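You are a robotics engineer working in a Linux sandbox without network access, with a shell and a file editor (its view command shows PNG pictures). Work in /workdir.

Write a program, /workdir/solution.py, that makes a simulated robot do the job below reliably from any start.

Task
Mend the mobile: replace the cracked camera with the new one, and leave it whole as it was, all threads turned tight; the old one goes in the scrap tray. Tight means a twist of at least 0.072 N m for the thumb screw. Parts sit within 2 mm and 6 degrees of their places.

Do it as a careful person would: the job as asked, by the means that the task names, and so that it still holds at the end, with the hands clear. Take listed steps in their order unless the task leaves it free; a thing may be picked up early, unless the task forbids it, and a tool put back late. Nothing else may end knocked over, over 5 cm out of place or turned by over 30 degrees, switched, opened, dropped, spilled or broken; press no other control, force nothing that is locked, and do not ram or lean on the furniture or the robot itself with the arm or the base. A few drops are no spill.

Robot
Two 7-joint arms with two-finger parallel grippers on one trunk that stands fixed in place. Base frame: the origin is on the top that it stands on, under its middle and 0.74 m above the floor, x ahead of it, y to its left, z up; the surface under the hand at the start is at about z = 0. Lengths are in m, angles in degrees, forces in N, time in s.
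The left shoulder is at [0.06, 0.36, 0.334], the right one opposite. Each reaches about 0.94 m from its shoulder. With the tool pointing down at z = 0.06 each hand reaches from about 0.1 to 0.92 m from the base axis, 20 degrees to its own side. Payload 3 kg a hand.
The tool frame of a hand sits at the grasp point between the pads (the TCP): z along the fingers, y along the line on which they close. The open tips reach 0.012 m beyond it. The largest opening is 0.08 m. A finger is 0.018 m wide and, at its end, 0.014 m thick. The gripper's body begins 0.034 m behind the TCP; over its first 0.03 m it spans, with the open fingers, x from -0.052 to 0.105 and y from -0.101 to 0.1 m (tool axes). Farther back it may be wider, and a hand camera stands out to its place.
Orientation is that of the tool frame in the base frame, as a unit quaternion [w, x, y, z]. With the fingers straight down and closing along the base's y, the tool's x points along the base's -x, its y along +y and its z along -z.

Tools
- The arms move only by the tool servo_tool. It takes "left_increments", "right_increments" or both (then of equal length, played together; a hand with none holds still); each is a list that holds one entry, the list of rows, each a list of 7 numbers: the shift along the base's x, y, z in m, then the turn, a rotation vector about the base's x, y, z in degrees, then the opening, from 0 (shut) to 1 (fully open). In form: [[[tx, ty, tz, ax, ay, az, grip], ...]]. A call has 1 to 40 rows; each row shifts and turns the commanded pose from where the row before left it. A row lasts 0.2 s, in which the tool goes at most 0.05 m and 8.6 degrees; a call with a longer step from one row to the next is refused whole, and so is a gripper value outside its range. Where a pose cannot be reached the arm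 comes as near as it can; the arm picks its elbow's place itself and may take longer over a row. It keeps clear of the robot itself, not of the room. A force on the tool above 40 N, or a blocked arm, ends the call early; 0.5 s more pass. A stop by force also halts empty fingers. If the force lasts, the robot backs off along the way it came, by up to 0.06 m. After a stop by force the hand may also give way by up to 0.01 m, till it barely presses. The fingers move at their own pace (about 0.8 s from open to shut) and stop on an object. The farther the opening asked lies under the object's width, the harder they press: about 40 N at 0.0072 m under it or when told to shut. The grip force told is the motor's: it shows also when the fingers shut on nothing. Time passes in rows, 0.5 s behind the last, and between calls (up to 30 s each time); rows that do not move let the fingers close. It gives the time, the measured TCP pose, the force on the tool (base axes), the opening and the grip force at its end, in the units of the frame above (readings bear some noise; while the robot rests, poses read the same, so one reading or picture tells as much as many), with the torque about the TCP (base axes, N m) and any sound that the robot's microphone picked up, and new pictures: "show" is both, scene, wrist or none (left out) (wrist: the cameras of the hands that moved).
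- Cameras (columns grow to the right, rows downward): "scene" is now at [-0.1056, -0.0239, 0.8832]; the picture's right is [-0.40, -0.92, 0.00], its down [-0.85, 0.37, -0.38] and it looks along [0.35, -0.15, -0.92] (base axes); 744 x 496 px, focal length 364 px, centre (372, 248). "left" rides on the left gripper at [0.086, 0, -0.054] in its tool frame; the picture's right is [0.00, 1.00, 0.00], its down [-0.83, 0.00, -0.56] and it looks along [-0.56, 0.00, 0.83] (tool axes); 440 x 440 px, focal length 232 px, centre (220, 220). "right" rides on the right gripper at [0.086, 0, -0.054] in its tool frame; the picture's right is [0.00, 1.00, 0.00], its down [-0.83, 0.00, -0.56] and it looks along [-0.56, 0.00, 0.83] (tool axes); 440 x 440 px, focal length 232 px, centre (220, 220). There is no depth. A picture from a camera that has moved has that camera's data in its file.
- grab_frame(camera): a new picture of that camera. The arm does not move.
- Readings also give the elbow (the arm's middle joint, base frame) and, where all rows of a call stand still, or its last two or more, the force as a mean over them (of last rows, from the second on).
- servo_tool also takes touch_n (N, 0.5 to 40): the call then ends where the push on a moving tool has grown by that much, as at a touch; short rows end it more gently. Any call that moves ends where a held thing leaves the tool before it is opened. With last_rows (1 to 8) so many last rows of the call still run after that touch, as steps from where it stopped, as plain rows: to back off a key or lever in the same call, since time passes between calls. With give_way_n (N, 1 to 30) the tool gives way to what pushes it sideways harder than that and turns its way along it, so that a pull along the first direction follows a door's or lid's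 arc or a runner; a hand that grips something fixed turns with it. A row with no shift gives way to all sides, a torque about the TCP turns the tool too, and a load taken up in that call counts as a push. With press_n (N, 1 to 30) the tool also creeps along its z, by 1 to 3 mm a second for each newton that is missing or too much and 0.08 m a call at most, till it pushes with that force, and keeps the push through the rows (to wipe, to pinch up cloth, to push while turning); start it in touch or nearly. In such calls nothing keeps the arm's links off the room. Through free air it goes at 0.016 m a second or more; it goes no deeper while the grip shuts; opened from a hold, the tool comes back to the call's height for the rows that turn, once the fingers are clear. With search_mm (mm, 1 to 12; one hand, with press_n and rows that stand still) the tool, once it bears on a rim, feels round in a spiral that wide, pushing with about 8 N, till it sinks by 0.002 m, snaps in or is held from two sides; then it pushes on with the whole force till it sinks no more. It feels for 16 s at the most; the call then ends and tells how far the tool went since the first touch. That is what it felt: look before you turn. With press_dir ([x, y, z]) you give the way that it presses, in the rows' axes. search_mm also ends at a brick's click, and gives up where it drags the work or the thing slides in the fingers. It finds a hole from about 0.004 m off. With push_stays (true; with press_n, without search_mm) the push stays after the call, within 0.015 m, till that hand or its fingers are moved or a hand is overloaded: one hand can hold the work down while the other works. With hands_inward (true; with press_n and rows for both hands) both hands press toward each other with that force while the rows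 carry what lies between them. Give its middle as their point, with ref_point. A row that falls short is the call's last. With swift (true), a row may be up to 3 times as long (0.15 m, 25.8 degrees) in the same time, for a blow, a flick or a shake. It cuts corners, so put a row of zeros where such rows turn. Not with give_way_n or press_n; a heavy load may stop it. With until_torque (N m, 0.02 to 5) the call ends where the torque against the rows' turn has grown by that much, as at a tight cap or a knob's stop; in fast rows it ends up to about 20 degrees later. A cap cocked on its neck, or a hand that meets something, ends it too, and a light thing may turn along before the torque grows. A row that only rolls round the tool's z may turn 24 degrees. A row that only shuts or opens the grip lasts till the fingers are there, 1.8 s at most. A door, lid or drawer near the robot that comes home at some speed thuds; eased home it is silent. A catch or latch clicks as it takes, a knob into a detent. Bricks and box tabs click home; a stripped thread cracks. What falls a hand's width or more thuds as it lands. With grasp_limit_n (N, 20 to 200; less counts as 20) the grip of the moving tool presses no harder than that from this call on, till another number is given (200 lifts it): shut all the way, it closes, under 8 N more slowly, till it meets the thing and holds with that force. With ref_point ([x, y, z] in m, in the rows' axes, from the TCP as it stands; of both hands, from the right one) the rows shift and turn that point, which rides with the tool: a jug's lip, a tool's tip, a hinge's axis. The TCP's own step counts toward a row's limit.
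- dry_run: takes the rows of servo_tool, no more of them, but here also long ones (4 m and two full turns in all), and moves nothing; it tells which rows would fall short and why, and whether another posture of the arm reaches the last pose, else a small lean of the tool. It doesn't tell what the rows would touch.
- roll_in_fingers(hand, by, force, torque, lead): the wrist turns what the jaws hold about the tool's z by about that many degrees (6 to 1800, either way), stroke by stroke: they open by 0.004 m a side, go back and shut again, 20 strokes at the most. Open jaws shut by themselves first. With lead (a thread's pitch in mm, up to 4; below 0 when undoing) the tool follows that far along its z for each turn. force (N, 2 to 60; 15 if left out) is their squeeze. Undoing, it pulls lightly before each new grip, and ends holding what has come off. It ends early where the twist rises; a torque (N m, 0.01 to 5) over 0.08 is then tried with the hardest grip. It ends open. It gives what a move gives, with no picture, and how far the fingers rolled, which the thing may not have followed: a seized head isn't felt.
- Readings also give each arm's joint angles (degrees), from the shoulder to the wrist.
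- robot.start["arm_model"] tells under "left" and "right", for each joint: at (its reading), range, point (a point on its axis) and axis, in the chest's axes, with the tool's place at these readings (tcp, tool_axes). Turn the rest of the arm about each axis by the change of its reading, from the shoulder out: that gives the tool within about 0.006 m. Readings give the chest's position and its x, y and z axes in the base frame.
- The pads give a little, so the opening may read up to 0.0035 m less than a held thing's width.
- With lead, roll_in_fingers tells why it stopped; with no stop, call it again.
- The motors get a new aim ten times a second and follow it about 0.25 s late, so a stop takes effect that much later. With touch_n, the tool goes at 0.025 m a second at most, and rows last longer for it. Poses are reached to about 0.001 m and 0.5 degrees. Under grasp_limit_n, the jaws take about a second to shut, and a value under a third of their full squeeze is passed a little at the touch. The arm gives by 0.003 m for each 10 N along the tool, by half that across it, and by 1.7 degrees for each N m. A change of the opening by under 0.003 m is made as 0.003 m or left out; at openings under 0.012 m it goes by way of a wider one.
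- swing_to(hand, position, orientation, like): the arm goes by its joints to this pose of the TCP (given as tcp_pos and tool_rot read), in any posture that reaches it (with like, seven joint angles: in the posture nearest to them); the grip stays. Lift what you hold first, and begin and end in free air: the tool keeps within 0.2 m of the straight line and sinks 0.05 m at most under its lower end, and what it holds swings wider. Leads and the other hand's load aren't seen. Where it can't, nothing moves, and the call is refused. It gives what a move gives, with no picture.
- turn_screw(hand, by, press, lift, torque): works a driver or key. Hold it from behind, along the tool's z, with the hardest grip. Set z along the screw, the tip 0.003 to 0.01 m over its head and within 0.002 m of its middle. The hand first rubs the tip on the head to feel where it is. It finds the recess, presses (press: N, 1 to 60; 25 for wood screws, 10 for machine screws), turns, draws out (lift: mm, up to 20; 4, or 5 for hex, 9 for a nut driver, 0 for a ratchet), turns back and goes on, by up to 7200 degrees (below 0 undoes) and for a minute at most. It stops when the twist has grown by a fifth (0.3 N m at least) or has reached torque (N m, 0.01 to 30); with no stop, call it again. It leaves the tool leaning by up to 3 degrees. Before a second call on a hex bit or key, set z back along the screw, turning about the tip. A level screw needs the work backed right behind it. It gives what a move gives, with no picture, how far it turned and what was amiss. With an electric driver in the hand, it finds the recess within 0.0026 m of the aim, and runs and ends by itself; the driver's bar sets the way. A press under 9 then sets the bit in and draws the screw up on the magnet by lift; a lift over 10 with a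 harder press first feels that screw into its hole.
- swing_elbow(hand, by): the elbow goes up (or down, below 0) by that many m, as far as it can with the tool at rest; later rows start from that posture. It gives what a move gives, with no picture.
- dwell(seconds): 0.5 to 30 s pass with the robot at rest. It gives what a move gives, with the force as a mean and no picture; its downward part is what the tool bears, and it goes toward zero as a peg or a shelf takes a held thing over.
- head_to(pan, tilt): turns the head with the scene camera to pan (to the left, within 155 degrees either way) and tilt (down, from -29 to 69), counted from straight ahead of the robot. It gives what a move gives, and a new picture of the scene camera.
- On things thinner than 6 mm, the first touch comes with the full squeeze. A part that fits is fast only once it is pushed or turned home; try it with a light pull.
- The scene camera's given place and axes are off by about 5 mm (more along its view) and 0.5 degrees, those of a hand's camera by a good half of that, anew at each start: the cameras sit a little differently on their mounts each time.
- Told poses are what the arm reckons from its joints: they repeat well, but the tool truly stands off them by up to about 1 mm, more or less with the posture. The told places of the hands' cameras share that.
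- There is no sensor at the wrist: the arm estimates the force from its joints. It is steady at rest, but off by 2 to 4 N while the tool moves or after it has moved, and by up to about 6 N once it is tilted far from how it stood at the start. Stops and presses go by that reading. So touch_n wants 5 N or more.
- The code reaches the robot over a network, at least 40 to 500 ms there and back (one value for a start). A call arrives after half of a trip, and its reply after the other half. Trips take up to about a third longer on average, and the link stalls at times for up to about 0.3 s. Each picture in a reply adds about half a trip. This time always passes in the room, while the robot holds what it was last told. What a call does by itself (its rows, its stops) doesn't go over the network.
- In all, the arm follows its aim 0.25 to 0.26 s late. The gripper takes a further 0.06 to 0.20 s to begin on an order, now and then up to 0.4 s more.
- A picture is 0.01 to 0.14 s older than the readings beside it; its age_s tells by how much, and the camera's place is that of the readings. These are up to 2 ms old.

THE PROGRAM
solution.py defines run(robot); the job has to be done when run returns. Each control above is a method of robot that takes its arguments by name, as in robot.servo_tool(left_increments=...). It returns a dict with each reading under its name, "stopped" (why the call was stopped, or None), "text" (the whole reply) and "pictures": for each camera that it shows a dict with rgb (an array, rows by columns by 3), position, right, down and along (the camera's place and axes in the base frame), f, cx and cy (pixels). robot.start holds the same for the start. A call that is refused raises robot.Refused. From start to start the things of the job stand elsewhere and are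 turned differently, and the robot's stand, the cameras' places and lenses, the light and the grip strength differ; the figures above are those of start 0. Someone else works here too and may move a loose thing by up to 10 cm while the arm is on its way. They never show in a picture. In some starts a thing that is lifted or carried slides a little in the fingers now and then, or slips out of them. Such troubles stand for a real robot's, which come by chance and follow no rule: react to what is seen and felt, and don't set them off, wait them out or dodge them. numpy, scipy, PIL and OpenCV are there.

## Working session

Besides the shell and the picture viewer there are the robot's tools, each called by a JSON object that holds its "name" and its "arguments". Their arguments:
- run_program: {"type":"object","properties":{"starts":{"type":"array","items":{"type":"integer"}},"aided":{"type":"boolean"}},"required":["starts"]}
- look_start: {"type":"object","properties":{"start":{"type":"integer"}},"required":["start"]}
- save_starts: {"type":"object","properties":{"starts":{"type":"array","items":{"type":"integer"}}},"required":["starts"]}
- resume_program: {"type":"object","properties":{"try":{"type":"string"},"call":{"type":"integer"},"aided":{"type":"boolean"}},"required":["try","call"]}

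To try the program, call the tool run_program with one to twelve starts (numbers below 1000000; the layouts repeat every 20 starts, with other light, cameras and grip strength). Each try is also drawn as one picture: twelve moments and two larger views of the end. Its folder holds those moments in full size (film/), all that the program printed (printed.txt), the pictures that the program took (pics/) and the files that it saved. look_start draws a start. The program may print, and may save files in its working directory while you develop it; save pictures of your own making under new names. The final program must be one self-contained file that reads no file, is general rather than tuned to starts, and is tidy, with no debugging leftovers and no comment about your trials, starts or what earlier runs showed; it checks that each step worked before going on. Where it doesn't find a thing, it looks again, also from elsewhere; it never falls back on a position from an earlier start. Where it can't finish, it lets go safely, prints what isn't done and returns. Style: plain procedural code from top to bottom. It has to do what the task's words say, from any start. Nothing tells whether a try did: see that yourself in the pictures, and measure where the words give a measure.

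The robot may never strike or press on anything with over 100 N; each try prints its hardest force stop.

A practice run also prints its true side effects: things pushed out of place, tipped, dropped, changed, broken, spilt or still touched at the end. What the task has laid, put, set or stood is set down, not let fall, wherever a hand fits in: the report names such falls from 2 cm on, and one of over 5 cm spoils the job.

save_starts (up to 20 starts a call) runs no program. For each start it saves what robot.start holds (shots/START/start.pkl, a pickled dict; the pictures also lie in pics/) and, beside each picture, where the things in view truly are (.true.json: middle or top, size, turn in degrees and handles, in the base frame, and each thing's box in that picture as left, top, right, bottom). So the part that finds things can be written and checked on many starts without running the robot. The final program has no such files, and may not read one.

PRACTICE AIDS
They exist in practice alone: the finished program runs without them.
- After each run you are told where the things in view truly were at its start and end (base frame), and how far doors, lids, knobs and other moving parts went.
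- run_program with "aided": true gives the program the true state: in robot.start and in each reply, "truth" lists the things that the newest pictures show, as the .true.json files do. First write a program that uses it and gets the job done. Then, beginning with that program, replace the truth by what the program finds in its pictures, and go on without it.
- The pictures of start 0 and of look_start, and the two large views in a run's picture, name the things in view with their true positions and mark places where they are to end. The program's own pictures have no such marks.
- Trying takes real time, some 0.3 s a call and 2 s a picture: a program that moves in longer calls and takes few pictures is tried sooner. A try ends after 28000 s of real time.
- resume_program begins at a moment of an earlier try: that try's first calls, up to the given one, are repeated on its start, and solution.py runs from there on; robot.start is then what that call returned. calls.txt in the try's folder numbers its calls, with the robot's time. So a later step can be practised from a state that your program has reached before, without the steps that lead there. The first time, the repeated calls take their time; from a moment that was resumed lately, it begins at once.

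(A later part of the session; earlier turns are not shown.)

```bash
cd /workdir; cat src/a_see.py
```

```text
"""Mends the mobile: swaps its cracked camera for the new one and screws it shut again.

Poses are 4 x 4 matrices in the base frame. A thing's pose lies in the middle of its top, with x
along its length. A hand's pose lies at the TCP, with z up the fingers, y along the line on which
they close and the camera on the side of -x.
"""
import cv2
import numpy as np
from scipy.ndimage import map_coordinates
from scipy.optimize import least_squares
from scipy.spatial.transform import Rotation

# Heights and sizes in m. Places on the mobile count from the middle of the closed cover's top.
MAT_Z, TRAY_FLOOR_Z, COVER_Z = 0.006, 0.010, 0.032
SCREW_X, HEAD_HEIGHT, THREAD_LENGTH, PITCH = 0.0555, 0.009, 0.004, 0.0007
POCKET_X, POCKET_Z, BATTERY_X, BATTERY_Z = 0.033, -0.004, -0.018, -0.005
CARRY_Z = 0.040     # underside of a carried thing
TRAVEL_Z = 0.075    # TCP of an empty hand on its way
SEARCH_Z = 0.13     # TCP of a hand that looks for a thing
SWING_Z = 0.22      # TCP where an arm swings in or out
TWIST = 0.12        # N m to which a thumb screw is turned; it is tight from 0.072 on
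TRIES = 5

FINGER_TIP = 0.012
TCP_IN_CAMERA = np.array([0.0, 0.0404, 0.0939])
TOOL_TO_HAND = np.diag([-1.0, 1.0, -1.0])
HAND_OUTLINE = [(x, side * y, 0.034) for x, y in ((0.052, 0.02), (0.03, 0.1), (-0.03, 0.1), (-0.125, 0.04))
                for side in (-1, 1)]
ROBOT_COLUMNS = [((0.01, 0.0), 0.06), ((0.06, 0.36), 0.1), ((0.06, -0.36), 0.1)]


class Unfinished(Exception):
    """The job cannot go on."""


# ---------------------------------------------------------------- geometry

def frame(x=0.0, y=0.0, z=0.0, yaw=0.0, pitch=0.0, roll=0.0):
    pose = np.eye(4)
    pose[:3, :3] = Rotation.from_euler('ZYX', [yaw, pitch, roll], degrees=True).as_matrix()
    pose[:3, 3] = x, y, z
    return pose


def placed(pose, points):
    return np.asarray(points) @ pose[:3, :3].T + pose[:3, 3]


def yaw_of(pose):
    return np.degrees(np.arctan2(pose[1, 0], pose[0, 0]))


def tilt_of(pose):
    return np.degrees(np.arccos(min(1.0, pose[2, 2])))


def level(pose, z):
    """The same place and heading, upright at the height z."""
    return frame(pose[0, 3], pose[1, 3], z, yaw_of(pose))


def raised(pose, by):
    return frame(z=by) @ pose


def wrapped(angle):
    return (angle + 180) % 360 - 180


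def apart(a, b):
    """The distance of two poses, seen from above."""
    return np.linalg.norm(a[:2, 3] - b[:2, 3])


def close_to(a, b, distance, angle):
    turn = Rotation.from_matrix(a[:3, :3].T @ b[:3, :3])
    return np.linalg.norm(a[:3, 3] - b[:3, 3]) <= distance and np.degrees(turn.magnitude()) <= angle


def turned_like(pose, model, period):
    """Of the poses that a symmetry makes alike, the one that heads most nearly as the model does."""
    return pose @ frame(yaw=period * round((yaw_of(model) - yaw_of(pose)) / period))


# ---------------------------------------------------------------- things
# A thing is known by its edge points (x, y, z, and the way to the brighter side in x and y), the
# colour channel that shows them, the share of them that has to be seen, the turn after which it
# looks the same, and the ways it can lie. A camera is also known by the face that it turns up.

def box_edges(x, half_x, half_y, z=0.0, step=0.003, corner=0.001, bright=1):
    rows = []
    for side in (-1, 1):
        for t in np.linspace(corner - half_y, half_y - corner, round(2 * half_y / step)):
            rows.append([x + side * half_x, t, z, -side * bright, 0])
        for t in np.linspace(corner - half_x, half_x - corner, round(2 * half_x / step)):
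            rows.append([x + t, side * half_y, z, 0, -side * bright])
    return np.array(rows)


def disc_edges(radius, count):
    angles = np.arange(count) * 2 * np.pi / count
    outward = np.c_[np.cos(angles), np.sin(angles)]
    return np.c_[radius * outward, np.zeros(count), -outward]


RED, GREEN, BLUE, WHITE = range(4)
FLAT, ANY_WAY = ('x', 'y', 'yaw'), ('x', 'y', 'z', 'yaw', 'pitch', 'roll')
COVER = dict(
    name='cover', channel=RED, share=0.62, period=360, free=ANY_WAY,
    width=0.058, height=0.017, opening=1.0, grip_z=-0.001, hover=0.05,
    edges=np.vstack([box_edges(0, 0.066, 0.029, step=0.004, corner=0.003),
                     box_edges(POCKET_X, 0.011, 0.011, corner=0.004, bright=-1)]
                    + [box_edges(0.008 * k - 0.04, 0.002, 0.022, step=0.006, corner=0.002, bright=-1)
                       for k in range(7)]))
OPEN_MOBILE = dict(
    name='open mobile', channel=RED, share=0.65, period=360, free=FLAT,
    edges=np.vstack([box_edges(side * SCREW_X, 0.0052, 0.0052, z=-0.003, step=0.0012) for side in (-1, 1)]
                    + [box_edges(BATTERY_X, 0.027, 0.019, z=BATTERY_Z, step=0.004, corner=0.002)]))
NEW_CAMERA = dict(
    name='new camera', face='lens', channel=WHITE, share=0.5, period=90, free=ANY_WAY,
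    width=0.018, height=0.013, opening=0.36, grip_z=0.0035, hover=0.035,
    edges=np.vstack([box_edges(0, 0.0089, 0.0089, z=-0.0008, step=0.0025, corner=0.002),
                     box_edges(0, 0.00785, 0.00785, step=0.0025, corner=0.0015, bright=-1)]))
OLD_CAMERA = dict(NEW_CAMERA, name='cracked camera', face='cracks', share=0.62)
ON_ITS_SIDE = dict(face='metal', share=0.85, period=180, height=0.018, edges=box_edges(0, 0.0065, 0.009, step=0.0015))
UPSIDE_DOWN = dict(face='metal', share=0.85, edges=box_edges(0, 0.009, 0.009, step=0.0015))
SCREW = dict(
    name='thumb screw', channel=BLUE, period=1, free=('y', 'z'),
    width=0.015, opening=0.3, edges=disc_edges(0.0073, 32))
TRAY = dict(name='scrap tray', length=0.100, width=0.074)


# ---------------------------------------------------------------- seeing

def make_view(picture, tcp=None, mount=np.zeros(6)):
    """A picture in linear light with its share of white, and its camera. Mount corrects the camera's told pose."""
    axes = np.array([picture['right'], picture['down'], picture['along']]).T
    eye = np.array(picture['position']) if tcp is None else tcp - axes @ TCP_IN_CAMERA
    rgb = (np.asarray(picture['rgb'], np.float32) / 255) ** 2.2
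    return dict(rgb=np.dstack([rgb, rgb.min(-1)]), axes=axes, eye=eye, mount=mount,
                f=picture['f'], centre=np.array([picture['cx'], picture['cy']]) - 0.5)


def project(view, points):
    eye = view['eye'] + view['axes'] @ view['mount'][:3]
    ahead = (points - eye) @ view['axes'] @ Rotation.from_rotvec(view['mount'][3:]).as_matrix()
    return view['centre'] + view['f'] * ahead[..., :2] / np.maximum(ahead[..., 2:], 1e-3)


def from_above(view, image, plane, cells, size):
    """The image as laid on a plane, in a square grid round its origin: values, points, what is in view."""
    x, y = np.meshgrid(*[size * np.arange(-cells, cells + 1)] * 2)
    points = placed(plane, np.dstack([x, y, np.zeros_like(x)]))
    pixels = np.clip(project(view, points), -9, 9999).astype(np.float32)
    inside = ((pixels > 0) & (pixels < np.array(image.shape[1::-1]) - 1)).all(-1)
    return cv2.remap(image, pixels, None, cv2.INTER_LINEAR, borderMode=cv2.BORDER_REPLICATE), points, inside


def scan(view, thing, plane, reach, turn=180, size=0.001, count=1):
    """The best matches of a thing on a plane, within reach of its origin and turn of its x axis."""
    edges = thing['edges']
    radius = int(np.hypot(edges[:, 0], edges[:, 1]).max() / size) + 2
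    cells = int(reach / size)
    image = np.log(view['rgb'][..., thing['channel']] + 0.005) / 2
    flat, _, inside = from_above(view, image, plane @ frame(z=edges[:, 2].mean()), cells + radius, size)
    flat = cv2.GaussianBlur(flat, (0, 0), 0.8)
    rise_x, rise_y = cv2.Sobel(flat, cv2.CV_32F, 1, 0) / 8, cv2.Sobel(flat, cv2.CV_32F, 0, 1) / 8
    weight = (inside / (np.hypot(rise_x, rise_y) + 0.04) / len(edges)).astype(np.float32)
    rise_x, rise_y = rise_x * weight, rise_y * weight
    span = 2 * cells + 1
    best, best_yaw = np.full((span, span), -1, np.float32), np.zeros((span, span))
    step = np.degrees(1.5 / radius)
    steps = int(min(turn, thing['period'] / 2) / step + 0.5)
    for yaw in step * np.arange(-steps, steps + 1):
        turned = frame(yaw=yaw)[:2, :2].T
        score = np.zeros_like(best)
        for (i, j), (a, b) in zip(np.round(edges[:, :2] @ turned / size).astype(int) + radius,
                                  np.float32(edges[:, 3:] @ turned)):
            score += a * rise_x[j:j + span, i:i + span] + b * rise_y[j:j + span, i:i + span]
        best_yaw[score > best] = yaw
        best = np.maximum(best, score)
    matches = []
    for _ in range(count):
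        j, i = np.unravel_index(best.argmax(), best.shape)
        matches.append((float(best[j, i]), plane @ frame((i - cells) * size, (j - cells) * size, 0, best_yaw[j, i])))
        cv2.circle(best, (int(i), int(j)), radius // 2, -1, -1)
    return matches


def find_edges(view, thing, pose, reach):
    """Where a thing's edges show within reach pixels of where the pose puts them: points, pixels, normals."""
    image, edges = view['rgb'][..., thing['channel']], thing['edges']
    brighter = 1e-4 * np.c_[edges[:, 3:], np.zeros(len(edges))]
    pixels = project(view, placed(pose, edges[:, :3]))
    across = project(view, placed(pose, edges[:, :3] + brighter)) - pixels
    along = project(view, placed(pose, edges[:, :3] + np.cross([0, 0, 1], brighter))) - pixels
    along /= np.linalg.norm(along, axis=1, keepdims=True) + 1e-12
    normals = along[:, ::-1] * [1, -1]
    normals *= np.sign((normals * across).sum(1, keepdims=True))
    offsets = np.arange(-reach - 1, reach + 1.01, 0.5)
    samples = (pixels[:, None, None] + offsets[:, None, None] * normals[:, None, None]
               + np.array([[-0.8], [0], [0.8]]) * along[:, None, None])
    profile = map_coordinates(image, [samples[..., 1], samples[..., 0]], order=1, mode='nearest').mean(2)
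    rise = (profile[:, 3:-1] + profile[:, 4:] - profile[:, :-4] - profile[:, 1:-3]) / 2
    before, here, after, offsets = rise[:, :-2], rise[:, 1:-1], rise[:, 2:], offsets[3:-3]
    peaks = (here >= before) & (here > after) & (here > 0.002 + 0.1 * profile[:, 3:-3])
    chosen = np.argmax(peaks * np.sqrt(abs(here)) * np.exp(-0.5 * (offsets / reach) ** 2), axis=1)
    at = np.arange(len(edges)), chosen
    shifts = offsets[chosen] + 0.25 * (before - after)[at] / np.minimum((before - 2 * here + after)[at], -1e-9)
    seen = peaks[at] & ((pixels > 2) & (pixels < np.array(image.shape[::-1]) - 3)).all(1)
    return edges[seen, :3], (pixels + shifts[:, None] * normals)[seen], normals[seen]


def misfit(view, pose, found):
    points, pixels, normals = found
    return ((project(view, placed(pose, points)) - pixels) * normals).sum(1)


def fit(view, thing, pose, free):
    """Moves a pose till the thing's edges lie on the picture's. Returns it and the share of edges that do."""
    units = np.array([0.001 if len(name) == 1 else 1.0 for name in free])

    def moved(change):
        return pose @ frame(**dict(zip(free, change * units)))

    for reach in (4, 3, 2, 1.5):
        found = find_edges(view, thing, pose, reach)
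        pose = moved(least_squares(lambda change: np.r_[misfit(view, moved(change), found), 0.05 * change],
                                   np.zeros(len(free)), loss='cauchy', f_scale=reach / 4).x)
    return pose, (abs(misfit(view, pose, found)) < 0.8).sum() / len(thing['edges'])


def match(view, thing, guesses, share=None):
    """The thing's pose if the picture shows it near one of these poses, else None."""
    starts = sorted((scan(view, thing, guess, 0.015, 8)[0] for guess in guesses), key=lambda start: -start[0])
    fits = [fit(view, thing, pose, thing['free']) for _, pose in starts[:4]]
    for pose, seen in sorted(fits, key=lambda result: -result[1]):
        if seen >= (share or thing['share']) and shows_face(view, thing, pose):
            return pose
    return None


def round_about(pose):
    """Guesses for a thing that may lie higher, lower or more aslant than this."""
    leans = [(0, 0)] + [lean for side in (-1, 1) for lean in ((7 * side, 0), (14 * side, 0), (0, 18 * side))]
    return [pose @ frame(z=z, pitch=pitch, roll=roll) for z in (0, -0.007, 0.007) for pitch, roll in leans]


def is_yellow(rgb):
    return (rgb[..., RED] > 4 * rgb[..., BLUE] + 0.02) & (rgb[..., GREEN] > 0.3 * rgb[..., RED])


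def is_red(rgb):
    return rgb[..., RED] > 4 * np.maximum(rgb[..., GREEN], rgb[..., BLUE]) + 0.005


def is_teal(rgb):
    return np.minimum(rgb[..., GREEN], rgb[..., BLUE]) > 1.35 * rgb[..., RED] + 0.002


def patches(view, has_colour, plane, least_area):
    """Patches of a colour on a plane, the nearest to its origin first: pose, length and width of each."""
    size = 0.002
    rgb, points, inside = from_above(view, view['rgb'], plane, 220, size)
    mask = cv2.morphologyEx(np.uint8(inside & has_colour(rgb)), cv2.MORPH_CLOSE, np.ones((5, 5), np.uint8))
    count, labels, stats, _ = cv2.connectedComponentsWithStats(mask)
    found = []
    for label in range(1, count):
        if stats[label, cv2.CC_STAT_AREA] * size ** 2 >= least_area:
            (x, y), (a, b), yaw = cv2.minAreaRect(np.float32(1000 * points[labels == label][:, :2]))
            pose = frame(x / 1000, y / 1000, plane[2, 3], yaw + 90 * (b > a))
            found.append((pose, max(a, b) / 1000, min(a, b) / 1000))
    return sorted(found, key=lambda patch: apart(patch[0], plane))


def spot(view, thing, around):
    """The pose of a thing anywhere in a picture, or None."""
    if thing is TRAY:
        for pose, length, width in patches(view, is_red, level(around, 0.024), 0.003):
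            if -0.008 < length - TRAY['length'] < 0.03 and -0.008 < width - TRAY['width'] < 0.03:
                return level(pose, TRAY_FLOOR_Z)
    elif thing is COVER:
        for pose, _, _ in patches(view, is_yellow, level(around, 0.028), 0.002)[:3]:
            pose = match(view, COVER, round_about(pose) + round_about(pose @ frame(yaw=180)), share=0.75)
            if pose is not None and 0.01 < pose[2, 3] < 0.055 and tilt_of(pose) < 35:
                return pose
    else:
        planes = [level(around, MAT_Z + thing['height'] + z) for z in (0, 0.012)]
        reach = 0.08 if thing['face'] == 'metal' else 0.16
        starts = [start for plane in planes for start in scan(view, thing, plane, reach, count=8)]
        for _, pose in sorted(starts, key=lambda start: -start[0]):
            pose, seen = fit(view, thing, fit(view, thing, pose, FLAT + ('z',))[0], ANY_WAY)
            if seen >= thing['share'] and shows_face(view, thing, pose) and 0 < pose[2, 3] < 0.052:
                return pose
    return None


def shows_face(view, thing, pose):
    """Whether a camera's face there is the right one: a blue lens, white cracks that meet on it, or bare metal."""
    def colours(points):
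        x, y = project(view, placed(pose, points)).T
        return np.array([map_coordinates(image, [y, x], order=1) for image in view['rgb'].transpose(2, 0, 1)])

    if 'face' not in thing:
        return True
    if thing['face'] == 'metal':
        inside = colours(np.vstack([part * thing['edges'][:, :3] for part in (0.2, 0.5, 0.8)]))[WHITE]
        outside = colours(1.3 * thing['edges'][:, :3])[WHITE]
        return inside.min() > max(0.1, 0.45 * inside.max(), 1.3 * np.percentile(outside, 75))
    ring = disc_edges(0.001, 24)[:, :3]
    glass = colours(np.vstack([5.2 * ring, 6 * ring])).mean(1)
    lens = colours(np.vstack([ring, 1.8 * ring, 2.6 * ring])).mean(1) - glass
    if thing['face'] == 'lens':
        return lens[BLUE] > max(2.2 * lens[GREEN], 0.2 * glass[BLUE] + 0.01)
    return lens[WHITE] > max(0.5 * lens[GREEN], 0.6 * glass[WHITE] + 0.01)


def calibrate(views, cover):
    """The camera's mount and the cover's pose that agree with all these views of the closed cover, or None."""
    found = []
    for view in views:
        pose = match(view, COVER, [raised(cover, z) for z in (-0.006, 0, 0.006)], share=0.75)
        if pose is None:
            return None
        found.append(find_edges(view, COVER, pose, 1.5))

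    def unpacked(values):
        return (np.r_[values[:3] / 1000, np.radians(values[3:6])],
                level(cover, COVER_Z) @ frame(values[6] / 1000, values[7] / 1000, 0, values[8]))

    def misfits(values):
        mount, pose = unpacked(values)
        return np.concatenate([misfit(dict(view, mount=mount), pose, edges) for view, edges in zip(views, found)]
                              + [2 * values[3:6]])

    result = least_squares(misfits, np.zeros(9), loss='soft_l1', f_scale=0.5)
    return unpacked(result.x) if np.median(abs(result.fun)) < 0.6 else None
```

```bash
cd /workdir; cat src/b_move.py
```

```text
# ---------------------------------------------------------------- moving

def make_arm(robot, side):
    sign = 1 if side == 'right' else -1
    arm = dict(robot=robot, side=side, sign=sign, shoulder=frame(0.06, -0.36 * sign),
               home=frame(0.45, -0.36, 0.45) if side == 'right' else frame(0.42, 0.48, 0.45),
               parked=False, grip=1.0, mount=np.zeros(6), load=None, in_hand=None)
    read(arm, robot.start)
    return arm


def read(arm, reply):
    """Takes over a reply's readings, and returns why the call was stopped."""
    w, x, y, z = reply[arm['side'] + '_tool_rot']
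    arm['pose'] = frame(*reply[arm['side'] + '_tcp_pos'])
    arm['pose'][:3, :3] = Rotation.from_quat([x, y, z, w]).as_matrix() @ TOOL_TO_HAND
    arm['width'] = reply[arm['side'] + '_gripper_width']
    return reply.get('stopped')


def look(arm):
    read(arm, arm['robot'].dwell(seconds=0.5))
    picture = arm['robot'].grab_frame(camera=arm['side'])['pictures'][arm['side']]
    return make_view(picture, arm['pose'][:3, 3], arm['mount'])


def servo(arm, rows, **options):
    """Plays rows. True if nothing stopped them."""
    rows = [[float(value) for value in row] for row in rows]
    for first in range(0, len(rows), 40):
        increments = {arm['side'] + '_increments': [rows[first:first + 40]]}
        arm['grip'] = rows[first:first + 40][-1][6]
        if read(arm, arm['robot'].servo_tool(**increments, **options)):
            return False
    return True


def set_grip(arm, grip, **options):
    servo(arm, [[0, 0, 0, 0, 0, 0, grip]], **options)


def grips(arm, thing):
    return -0.003 < arm['width'] - thing['width'] < 0.002


def bearing(arm, hand):
    x, y = hand[:2, 3] - arm['shoulder'][:2, 3]
    return np.degrees(np.arctan2(y, x))


def easy_yaw(arm, hand):
    """The heading of a hand at this place with its wrist in the middle of its range."""
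    return bearing(arm, hand) + 45 * arm['sign']


def wrist_yaw(arm, hand):
    """A hand's heading, counted the way round that the wrist can turn."""
    return easy_yaw(arm, hand) + wrapped(yaw_of(hand) - easy_yaw(arm, hand))


def move(arm, goal, grip=None, pace=0.04, **options):
    """Moves the hand straight to a pose, at most pace m a row. True if it got there."""
    start, grip = arm['pose'], arm['grip'] if grip is None else grip
    yaws = np.array([wrist_yaw(arm, start), wrist_yaw(arm, goal)])
    leans = np.array([Rotation.from_matrix((frame(yaw=-yaw_of(pose)) @ pose)[:3, :3]).as_rotvec(degrees=True)
                      for pose in (start, goal)])
    way = goal[:3, 3] - start[:3, 3]
    turn = abs(yaws[1] - yaws[0]) + np.linalg.norm(leans[1] - leans[0])
    count = int(max(np.linalg.norm(way) / pace, turn / 8)) + 1
    rows, gone, heading = [], np.zeros(3), Rotation.from_matrix(start[:3, :3])
    for part in np.arange(1, count + 1) / count:
        wanted = (Rotation.from_euler('z', yaws @ [1 - part, part], degrees=True)
                  * Rotation.from_rotvec([1 - part, part] @ leans, degrees=True))
        shift = np.round(part * way - gone, 4)
        spin = np.round((wanted * heading.inv()).as_rotvec(degrees=True), 1)
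        gone, heading = gone + shift, Rotation.from_rotvec(spin, degrees=True) * heading
        rows.append([*shift, *spin, grip])
    return servo(arm, rows, **options) and close_to(arm['pose'], goal, 0.005, 3)


def reach(arm, goal, grip=None):
    """A move through free air, which has to succeed."""
    if not (move(arm, goal, grip) or move(arm, goal, grip, pace=0.02)):
        raise Unfinished(f"the {arm['side']} hand does not get to {np.round(goal[:3, 3], 3)}")


def rise_to(arm, z):
    if arm['pose'][2, 3] < z - 0.003:
        reach(arm, raised(arm['pose'], z - arm['pose'][2, 3]))


def swing(arm, goal):
    """Swings the arm to a pose in free air, in a posture with its elbow up."""
    rise_to(arm, SWING_Z - 0.05)
    x, y, z, w = Rotation.from_matrix(goal[:3, :3] @ TOOL_TO_HAND).as_quat().tolist()
    shoulder = float(arm['sign'] * bearing(arm, goal))
    posture = [shoulder, -10, 0, 145, 0, 45, float(shoulder - arm['sign'] * wrist_yaw(arm, goal))]
    read(arm, arm['robot'].swing_to(hand=arm['side'], position=goal[:3, 3].tolist(), orientation=[w, x, y, z],
                                    like=posture))
    arm['parked'] = False
    if not close_to(arm['pose'], goal, 0.005, 3):
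        reach(arm, goal)


def park(arm):
    if not arm['parked']:
        swing(arm, arm['home'])
        arm['parked'] = True


def travel(job, arm, goal, grip=None):
    """Takes a hand over all that lies on the mat to a pose; the other arm makes room first."""
    park(job['left'] if arm is job['right'] else job['right'])
    if arm['parked'] or goal[2, 3] >= SWING_Z:
        swing(arm, level(goal, SWING_Z))
    if apart(arm['pose'], goal) > 0.01 or abs(wrapped(yaw_of(goal) - yaw_of(arm['pose']))) > 15:
        rise_to(arm, TRAVEL_Z)
        if goal[2, 3] < TRAVEL_Z:
            reach(arm, raised(goal, TRAVEL_Z - goal[2, 3]), grip)
    reach(arm, goal, grip)


def arm_for(job, place):
    """The arm to use at a place: the one that is out, if the place is neither too near nor too far for it."""
    def awkwardness(arm):
        distance = apart(arm['shoulder'], place)
        return arm['load'] is None, max(0.31 - distance, distance - 0.78, 0), arm['parked']
    return min(job['left'], job['right'], key=awkwardness)


def handiness(job, arm, hand):
    """Higher for a pose with room round the hand and little twist in the wrist."""
    outline = placed(hand, HAND_OUTLINE)[:, :2]
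    room = min([np.linalg.norm(outline - centre, axis=1).min() - radius for centre, radius in ROBOT_COLUMNS]
               + [job['back'] - outline[:, 0].max(), 0.04])
    twist = abs(wrist_yaw(arm, hand) - easy_yaw(arm, hand))
    return room - 0.0001 * twist - (twist > 145)


def finger_room(job, hand, opening):
    """How far the open fingers of a hand stay from what is known to lie about."""
    corners = [(x, side * (0.04 * opening + y), -FINGER_TIP)
               for x in (-0.009, 0, 0.009) for y in (0, 0.007, 0.014) for side in (-1, 1)]
    corners = placed(hand, corners)
    mobile = job['mobile']
    boxes = [(mobile @ frame(z=-0.013), 0.073, 0.036), (mobile @ frame(BATTERY_X, 0, BATTERY_Z), 0.027, 0.019),
             (mobile @ frame(SCREW_X), 0.0052, 0.0052), (mobile @ frame(-SCREW_X), 0.0052, 0.0052),
             (job['cover'], 0.066, 0.029), (level(job['scrap tray'], 0.028), 0.05, 0.037)]
    room = 1.0
    for top, half_x, half_y in boxes:
        x, y, z = placed(np.linalg.inv(top), corners).T
        room = min(room, np.max([abs(x) - half_x, abs(y) - half_y, z], axis=0).min())
    return room


# ---------------------------------------------------------------- finding and handling things

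def look_over(job, place, turn=0):
    """A view of a place from above, or None if the hand does not get there."""
    arm = arm_for(job, place)
    hands = [frame(*place[:2, 3], SEARCH_Z, yaw) for yaw in range(0, 360, 15)]
    try:
        travel(job, arm, max(hands, key=lambda hand: handiness(job, arm, hand)) @ frame(yaw=turn),
               None if arm['load'] else 1.0)
    except (Unfinished, job['robot'].Refused):
        return None
    return look(arm)


def seek(job, thing):
    """Finds a thing: first where it was seen last, then from all over the mat. Returns it as it lies."""
    last = job[thing['name']]
    grid = [frame(job['mobile'][0, 3] + x, job['mobile'][1, 3] + y)
            for x in (-0.08, 0.08) for y in (-0.28, -0.14, 0, 0.14, 0.28)]
    tumbled = [dict(thing, **way) for way in (ON_ITS_SIDE, UPSIDE_DOWN) if 'face' in thing]
    views = []
    for place, turn in [(last, 0), (last, 80)] + [(place, 0) for place in sorted(grid, key=lambda p: apart(p, last))]:
        view = look_over(job, place, turn)
        pose = view and spot(view, thing, place)
        if pose is not None:
            job[thing['name']] = pose
            return thing
        views += [(view, place)] if view else []
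    for view, place in views:
        for shape in tumbled:
            pose = spot(view, shape, place)
            if pose is not None and not (thing is NEW_CAMERA and apart(pose, job['cracked camera']) < 0.015):
                job[thing['name']] = pose
                return shape
    raise Unfinished(f"the {thing['name']} is nowhere to be seen")


def find_near(view, thing, pose, share=None):
    """The pose of a thing that should be about there, or None."""
    found = match(view, thing, round_about(pose), share)
    return None if found is None else turned_like(found, pose, thing['period'])


def resting(view, thing, pose):
    """A measured pose made exact, where it is that of a camera that lies flat on a known surface."""
    tops = np.array([0, MAT_Z, COVER_Z + POCKET_Z - NEW_CAMERA['height']]) + thing['height']
    top = tops[abs(tops - pose[2, 3]).argmin()]
    if thing is COVER or tilt_of(pose) > 8 or abs(top - pose[2, 3]) > 0.003:
        return pose
    return fit(view, thing, level(pose, top), FLAT)[0]


def hand_poses(job, thing):
    """The poses in which a hand can take a thing. A camera is taken from straight above, however it leans."""
    pose = job[thing['name']]
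    if thing is not COVER:
        pose = level(pose @ frame(z=-thing['height'] / 2), pose[2, 3])
    return [pose @ frame(z=thing['grip_z'], yaw=yaw) for yaw in range(0, 360, min(thing['period'], 180))]


def inspect(job, arm, thing):
    """Lines the open hand up just over a thing and measures its pose from there. False if it is gone."""
    def merit(hand):
        room = 0 if thing is COVER else min(finger_room(job, hand, thing['opening']), 0.004)
        return handiness(job, arm, hand) + 10 * room

    for _ in range(3):
        aim = job[thing['name']]
        travel(job, arm, max(hand_poses(job, thing), key=merit) @ frame(z=thing['hover']), thing['opening'])
        view = look(arm)
        pose = find_near(view, thing, aim)
        if pose is None:
            return False
        job[thing['name']] = resting(view, thing, pose)
        if close_to(job[thing['name']], aim, 0.004, 8):
            break
    return True


def take(job, arm, thing):
    """Takes the thing under the hand and lifts it clear. True if it is in the hand."""
    hand = min(hand_poses(job, thing), key=lambda hand: abs(wrapped(yaw_of(hand) - yaw_of(arm['pose']))))
    reach(arm, hand @ frame(z=0.02))
    if move(arm, hand, pace=0.004, touch_n=9):
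        set_grip(arm, 0, grasp_limit_n=30)
    if arm['grip'] > 0 or not grips(arm, thing):
        release(arm, thing)
        return False
    pose = job['cover'] if thing is COVER else hand @ frame(z=-thing['grip_z'])
    x, _, z = (np.linalg.inv(arm['pose']) @ pose)[:3, 3]
    arm['load'], arm['in_hand'] = thing, frame(x, 0, z, 180 * round((yaw_of(pose) - yaw_of(hand)) / 180))
    lowest = placed(pose, thing['edges'][:, :3])[:, 2].min() - thing['height']
    move(arm, raised(arm['pose'], max(CARRY_Z - lowest, 0.008)), pace=0.005)
    return check_load(job, arm)


def check_load(job, arm):
    """False if the held thing has left the fingers. The cover can swivel in them, so its seat is measured anew."""
    thing = arm['load']
    read(arm, arm['robot'].dwell(seconds=0.5))
    expected = job[thing['name']] = arm['pose'] @ arm['in_hand']
    if not grips(arm, thing):
        arm['load'] = None
        return False
    pose = find_near(look(arm), thing, expected, share=0.55) if thing is COVER else None
    if pose is not None:
        arm['in_hand'] = np.linalg.inv(arm['pose']) @ pose
    return True


def carry(job, arm, goal):
    """Carries the held thing, upright and low, till it hangs over a goal. False if it was lost."""
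    over = level(goal, max(CARRY_Z + arm['load']['height'], goal[2, 3] + 0.012))
    for _ in range(4):
        move(arm, over @ np.linalg.inv(arm['in_hand']), pace=0.02)
        if not check_load(job, arm):
            return False
        if close_to(arm['pose'] @ arm['in_hand'], over, 0.002, 2):
            return True
    raise Unfinished(f"the {arm['load']['name']} cannot be brought to its place")


def set_down(job, arm, goal):
    """Carries the held thing to a goal, lowers it till it touches and lets go. False if it was lost on the way."""
    thing = arm['load']
    if not carry(job, arm, goal):
        return False
    hand = goal @ np.linalg.inv(arm['in_hand'])
    move(arm, raised(hand, arm['pose'][2, 3] - hand[2, 3] - 0.002))
    move(arm, raised(hand, -0.008), pace=0.0015, touch_n=7)
    job[thing['name']], held = arm['pose'] @ arm['in_hand'], grips(arm, thing)
    release(arm, thing)
    return held


def release(arm, thing):
    set_grip(arm, thing['opening'])
    arm['load'] = None
    move(arm, arm['pose'] @ frame(z=thing['hover']), pace=0.015)
```

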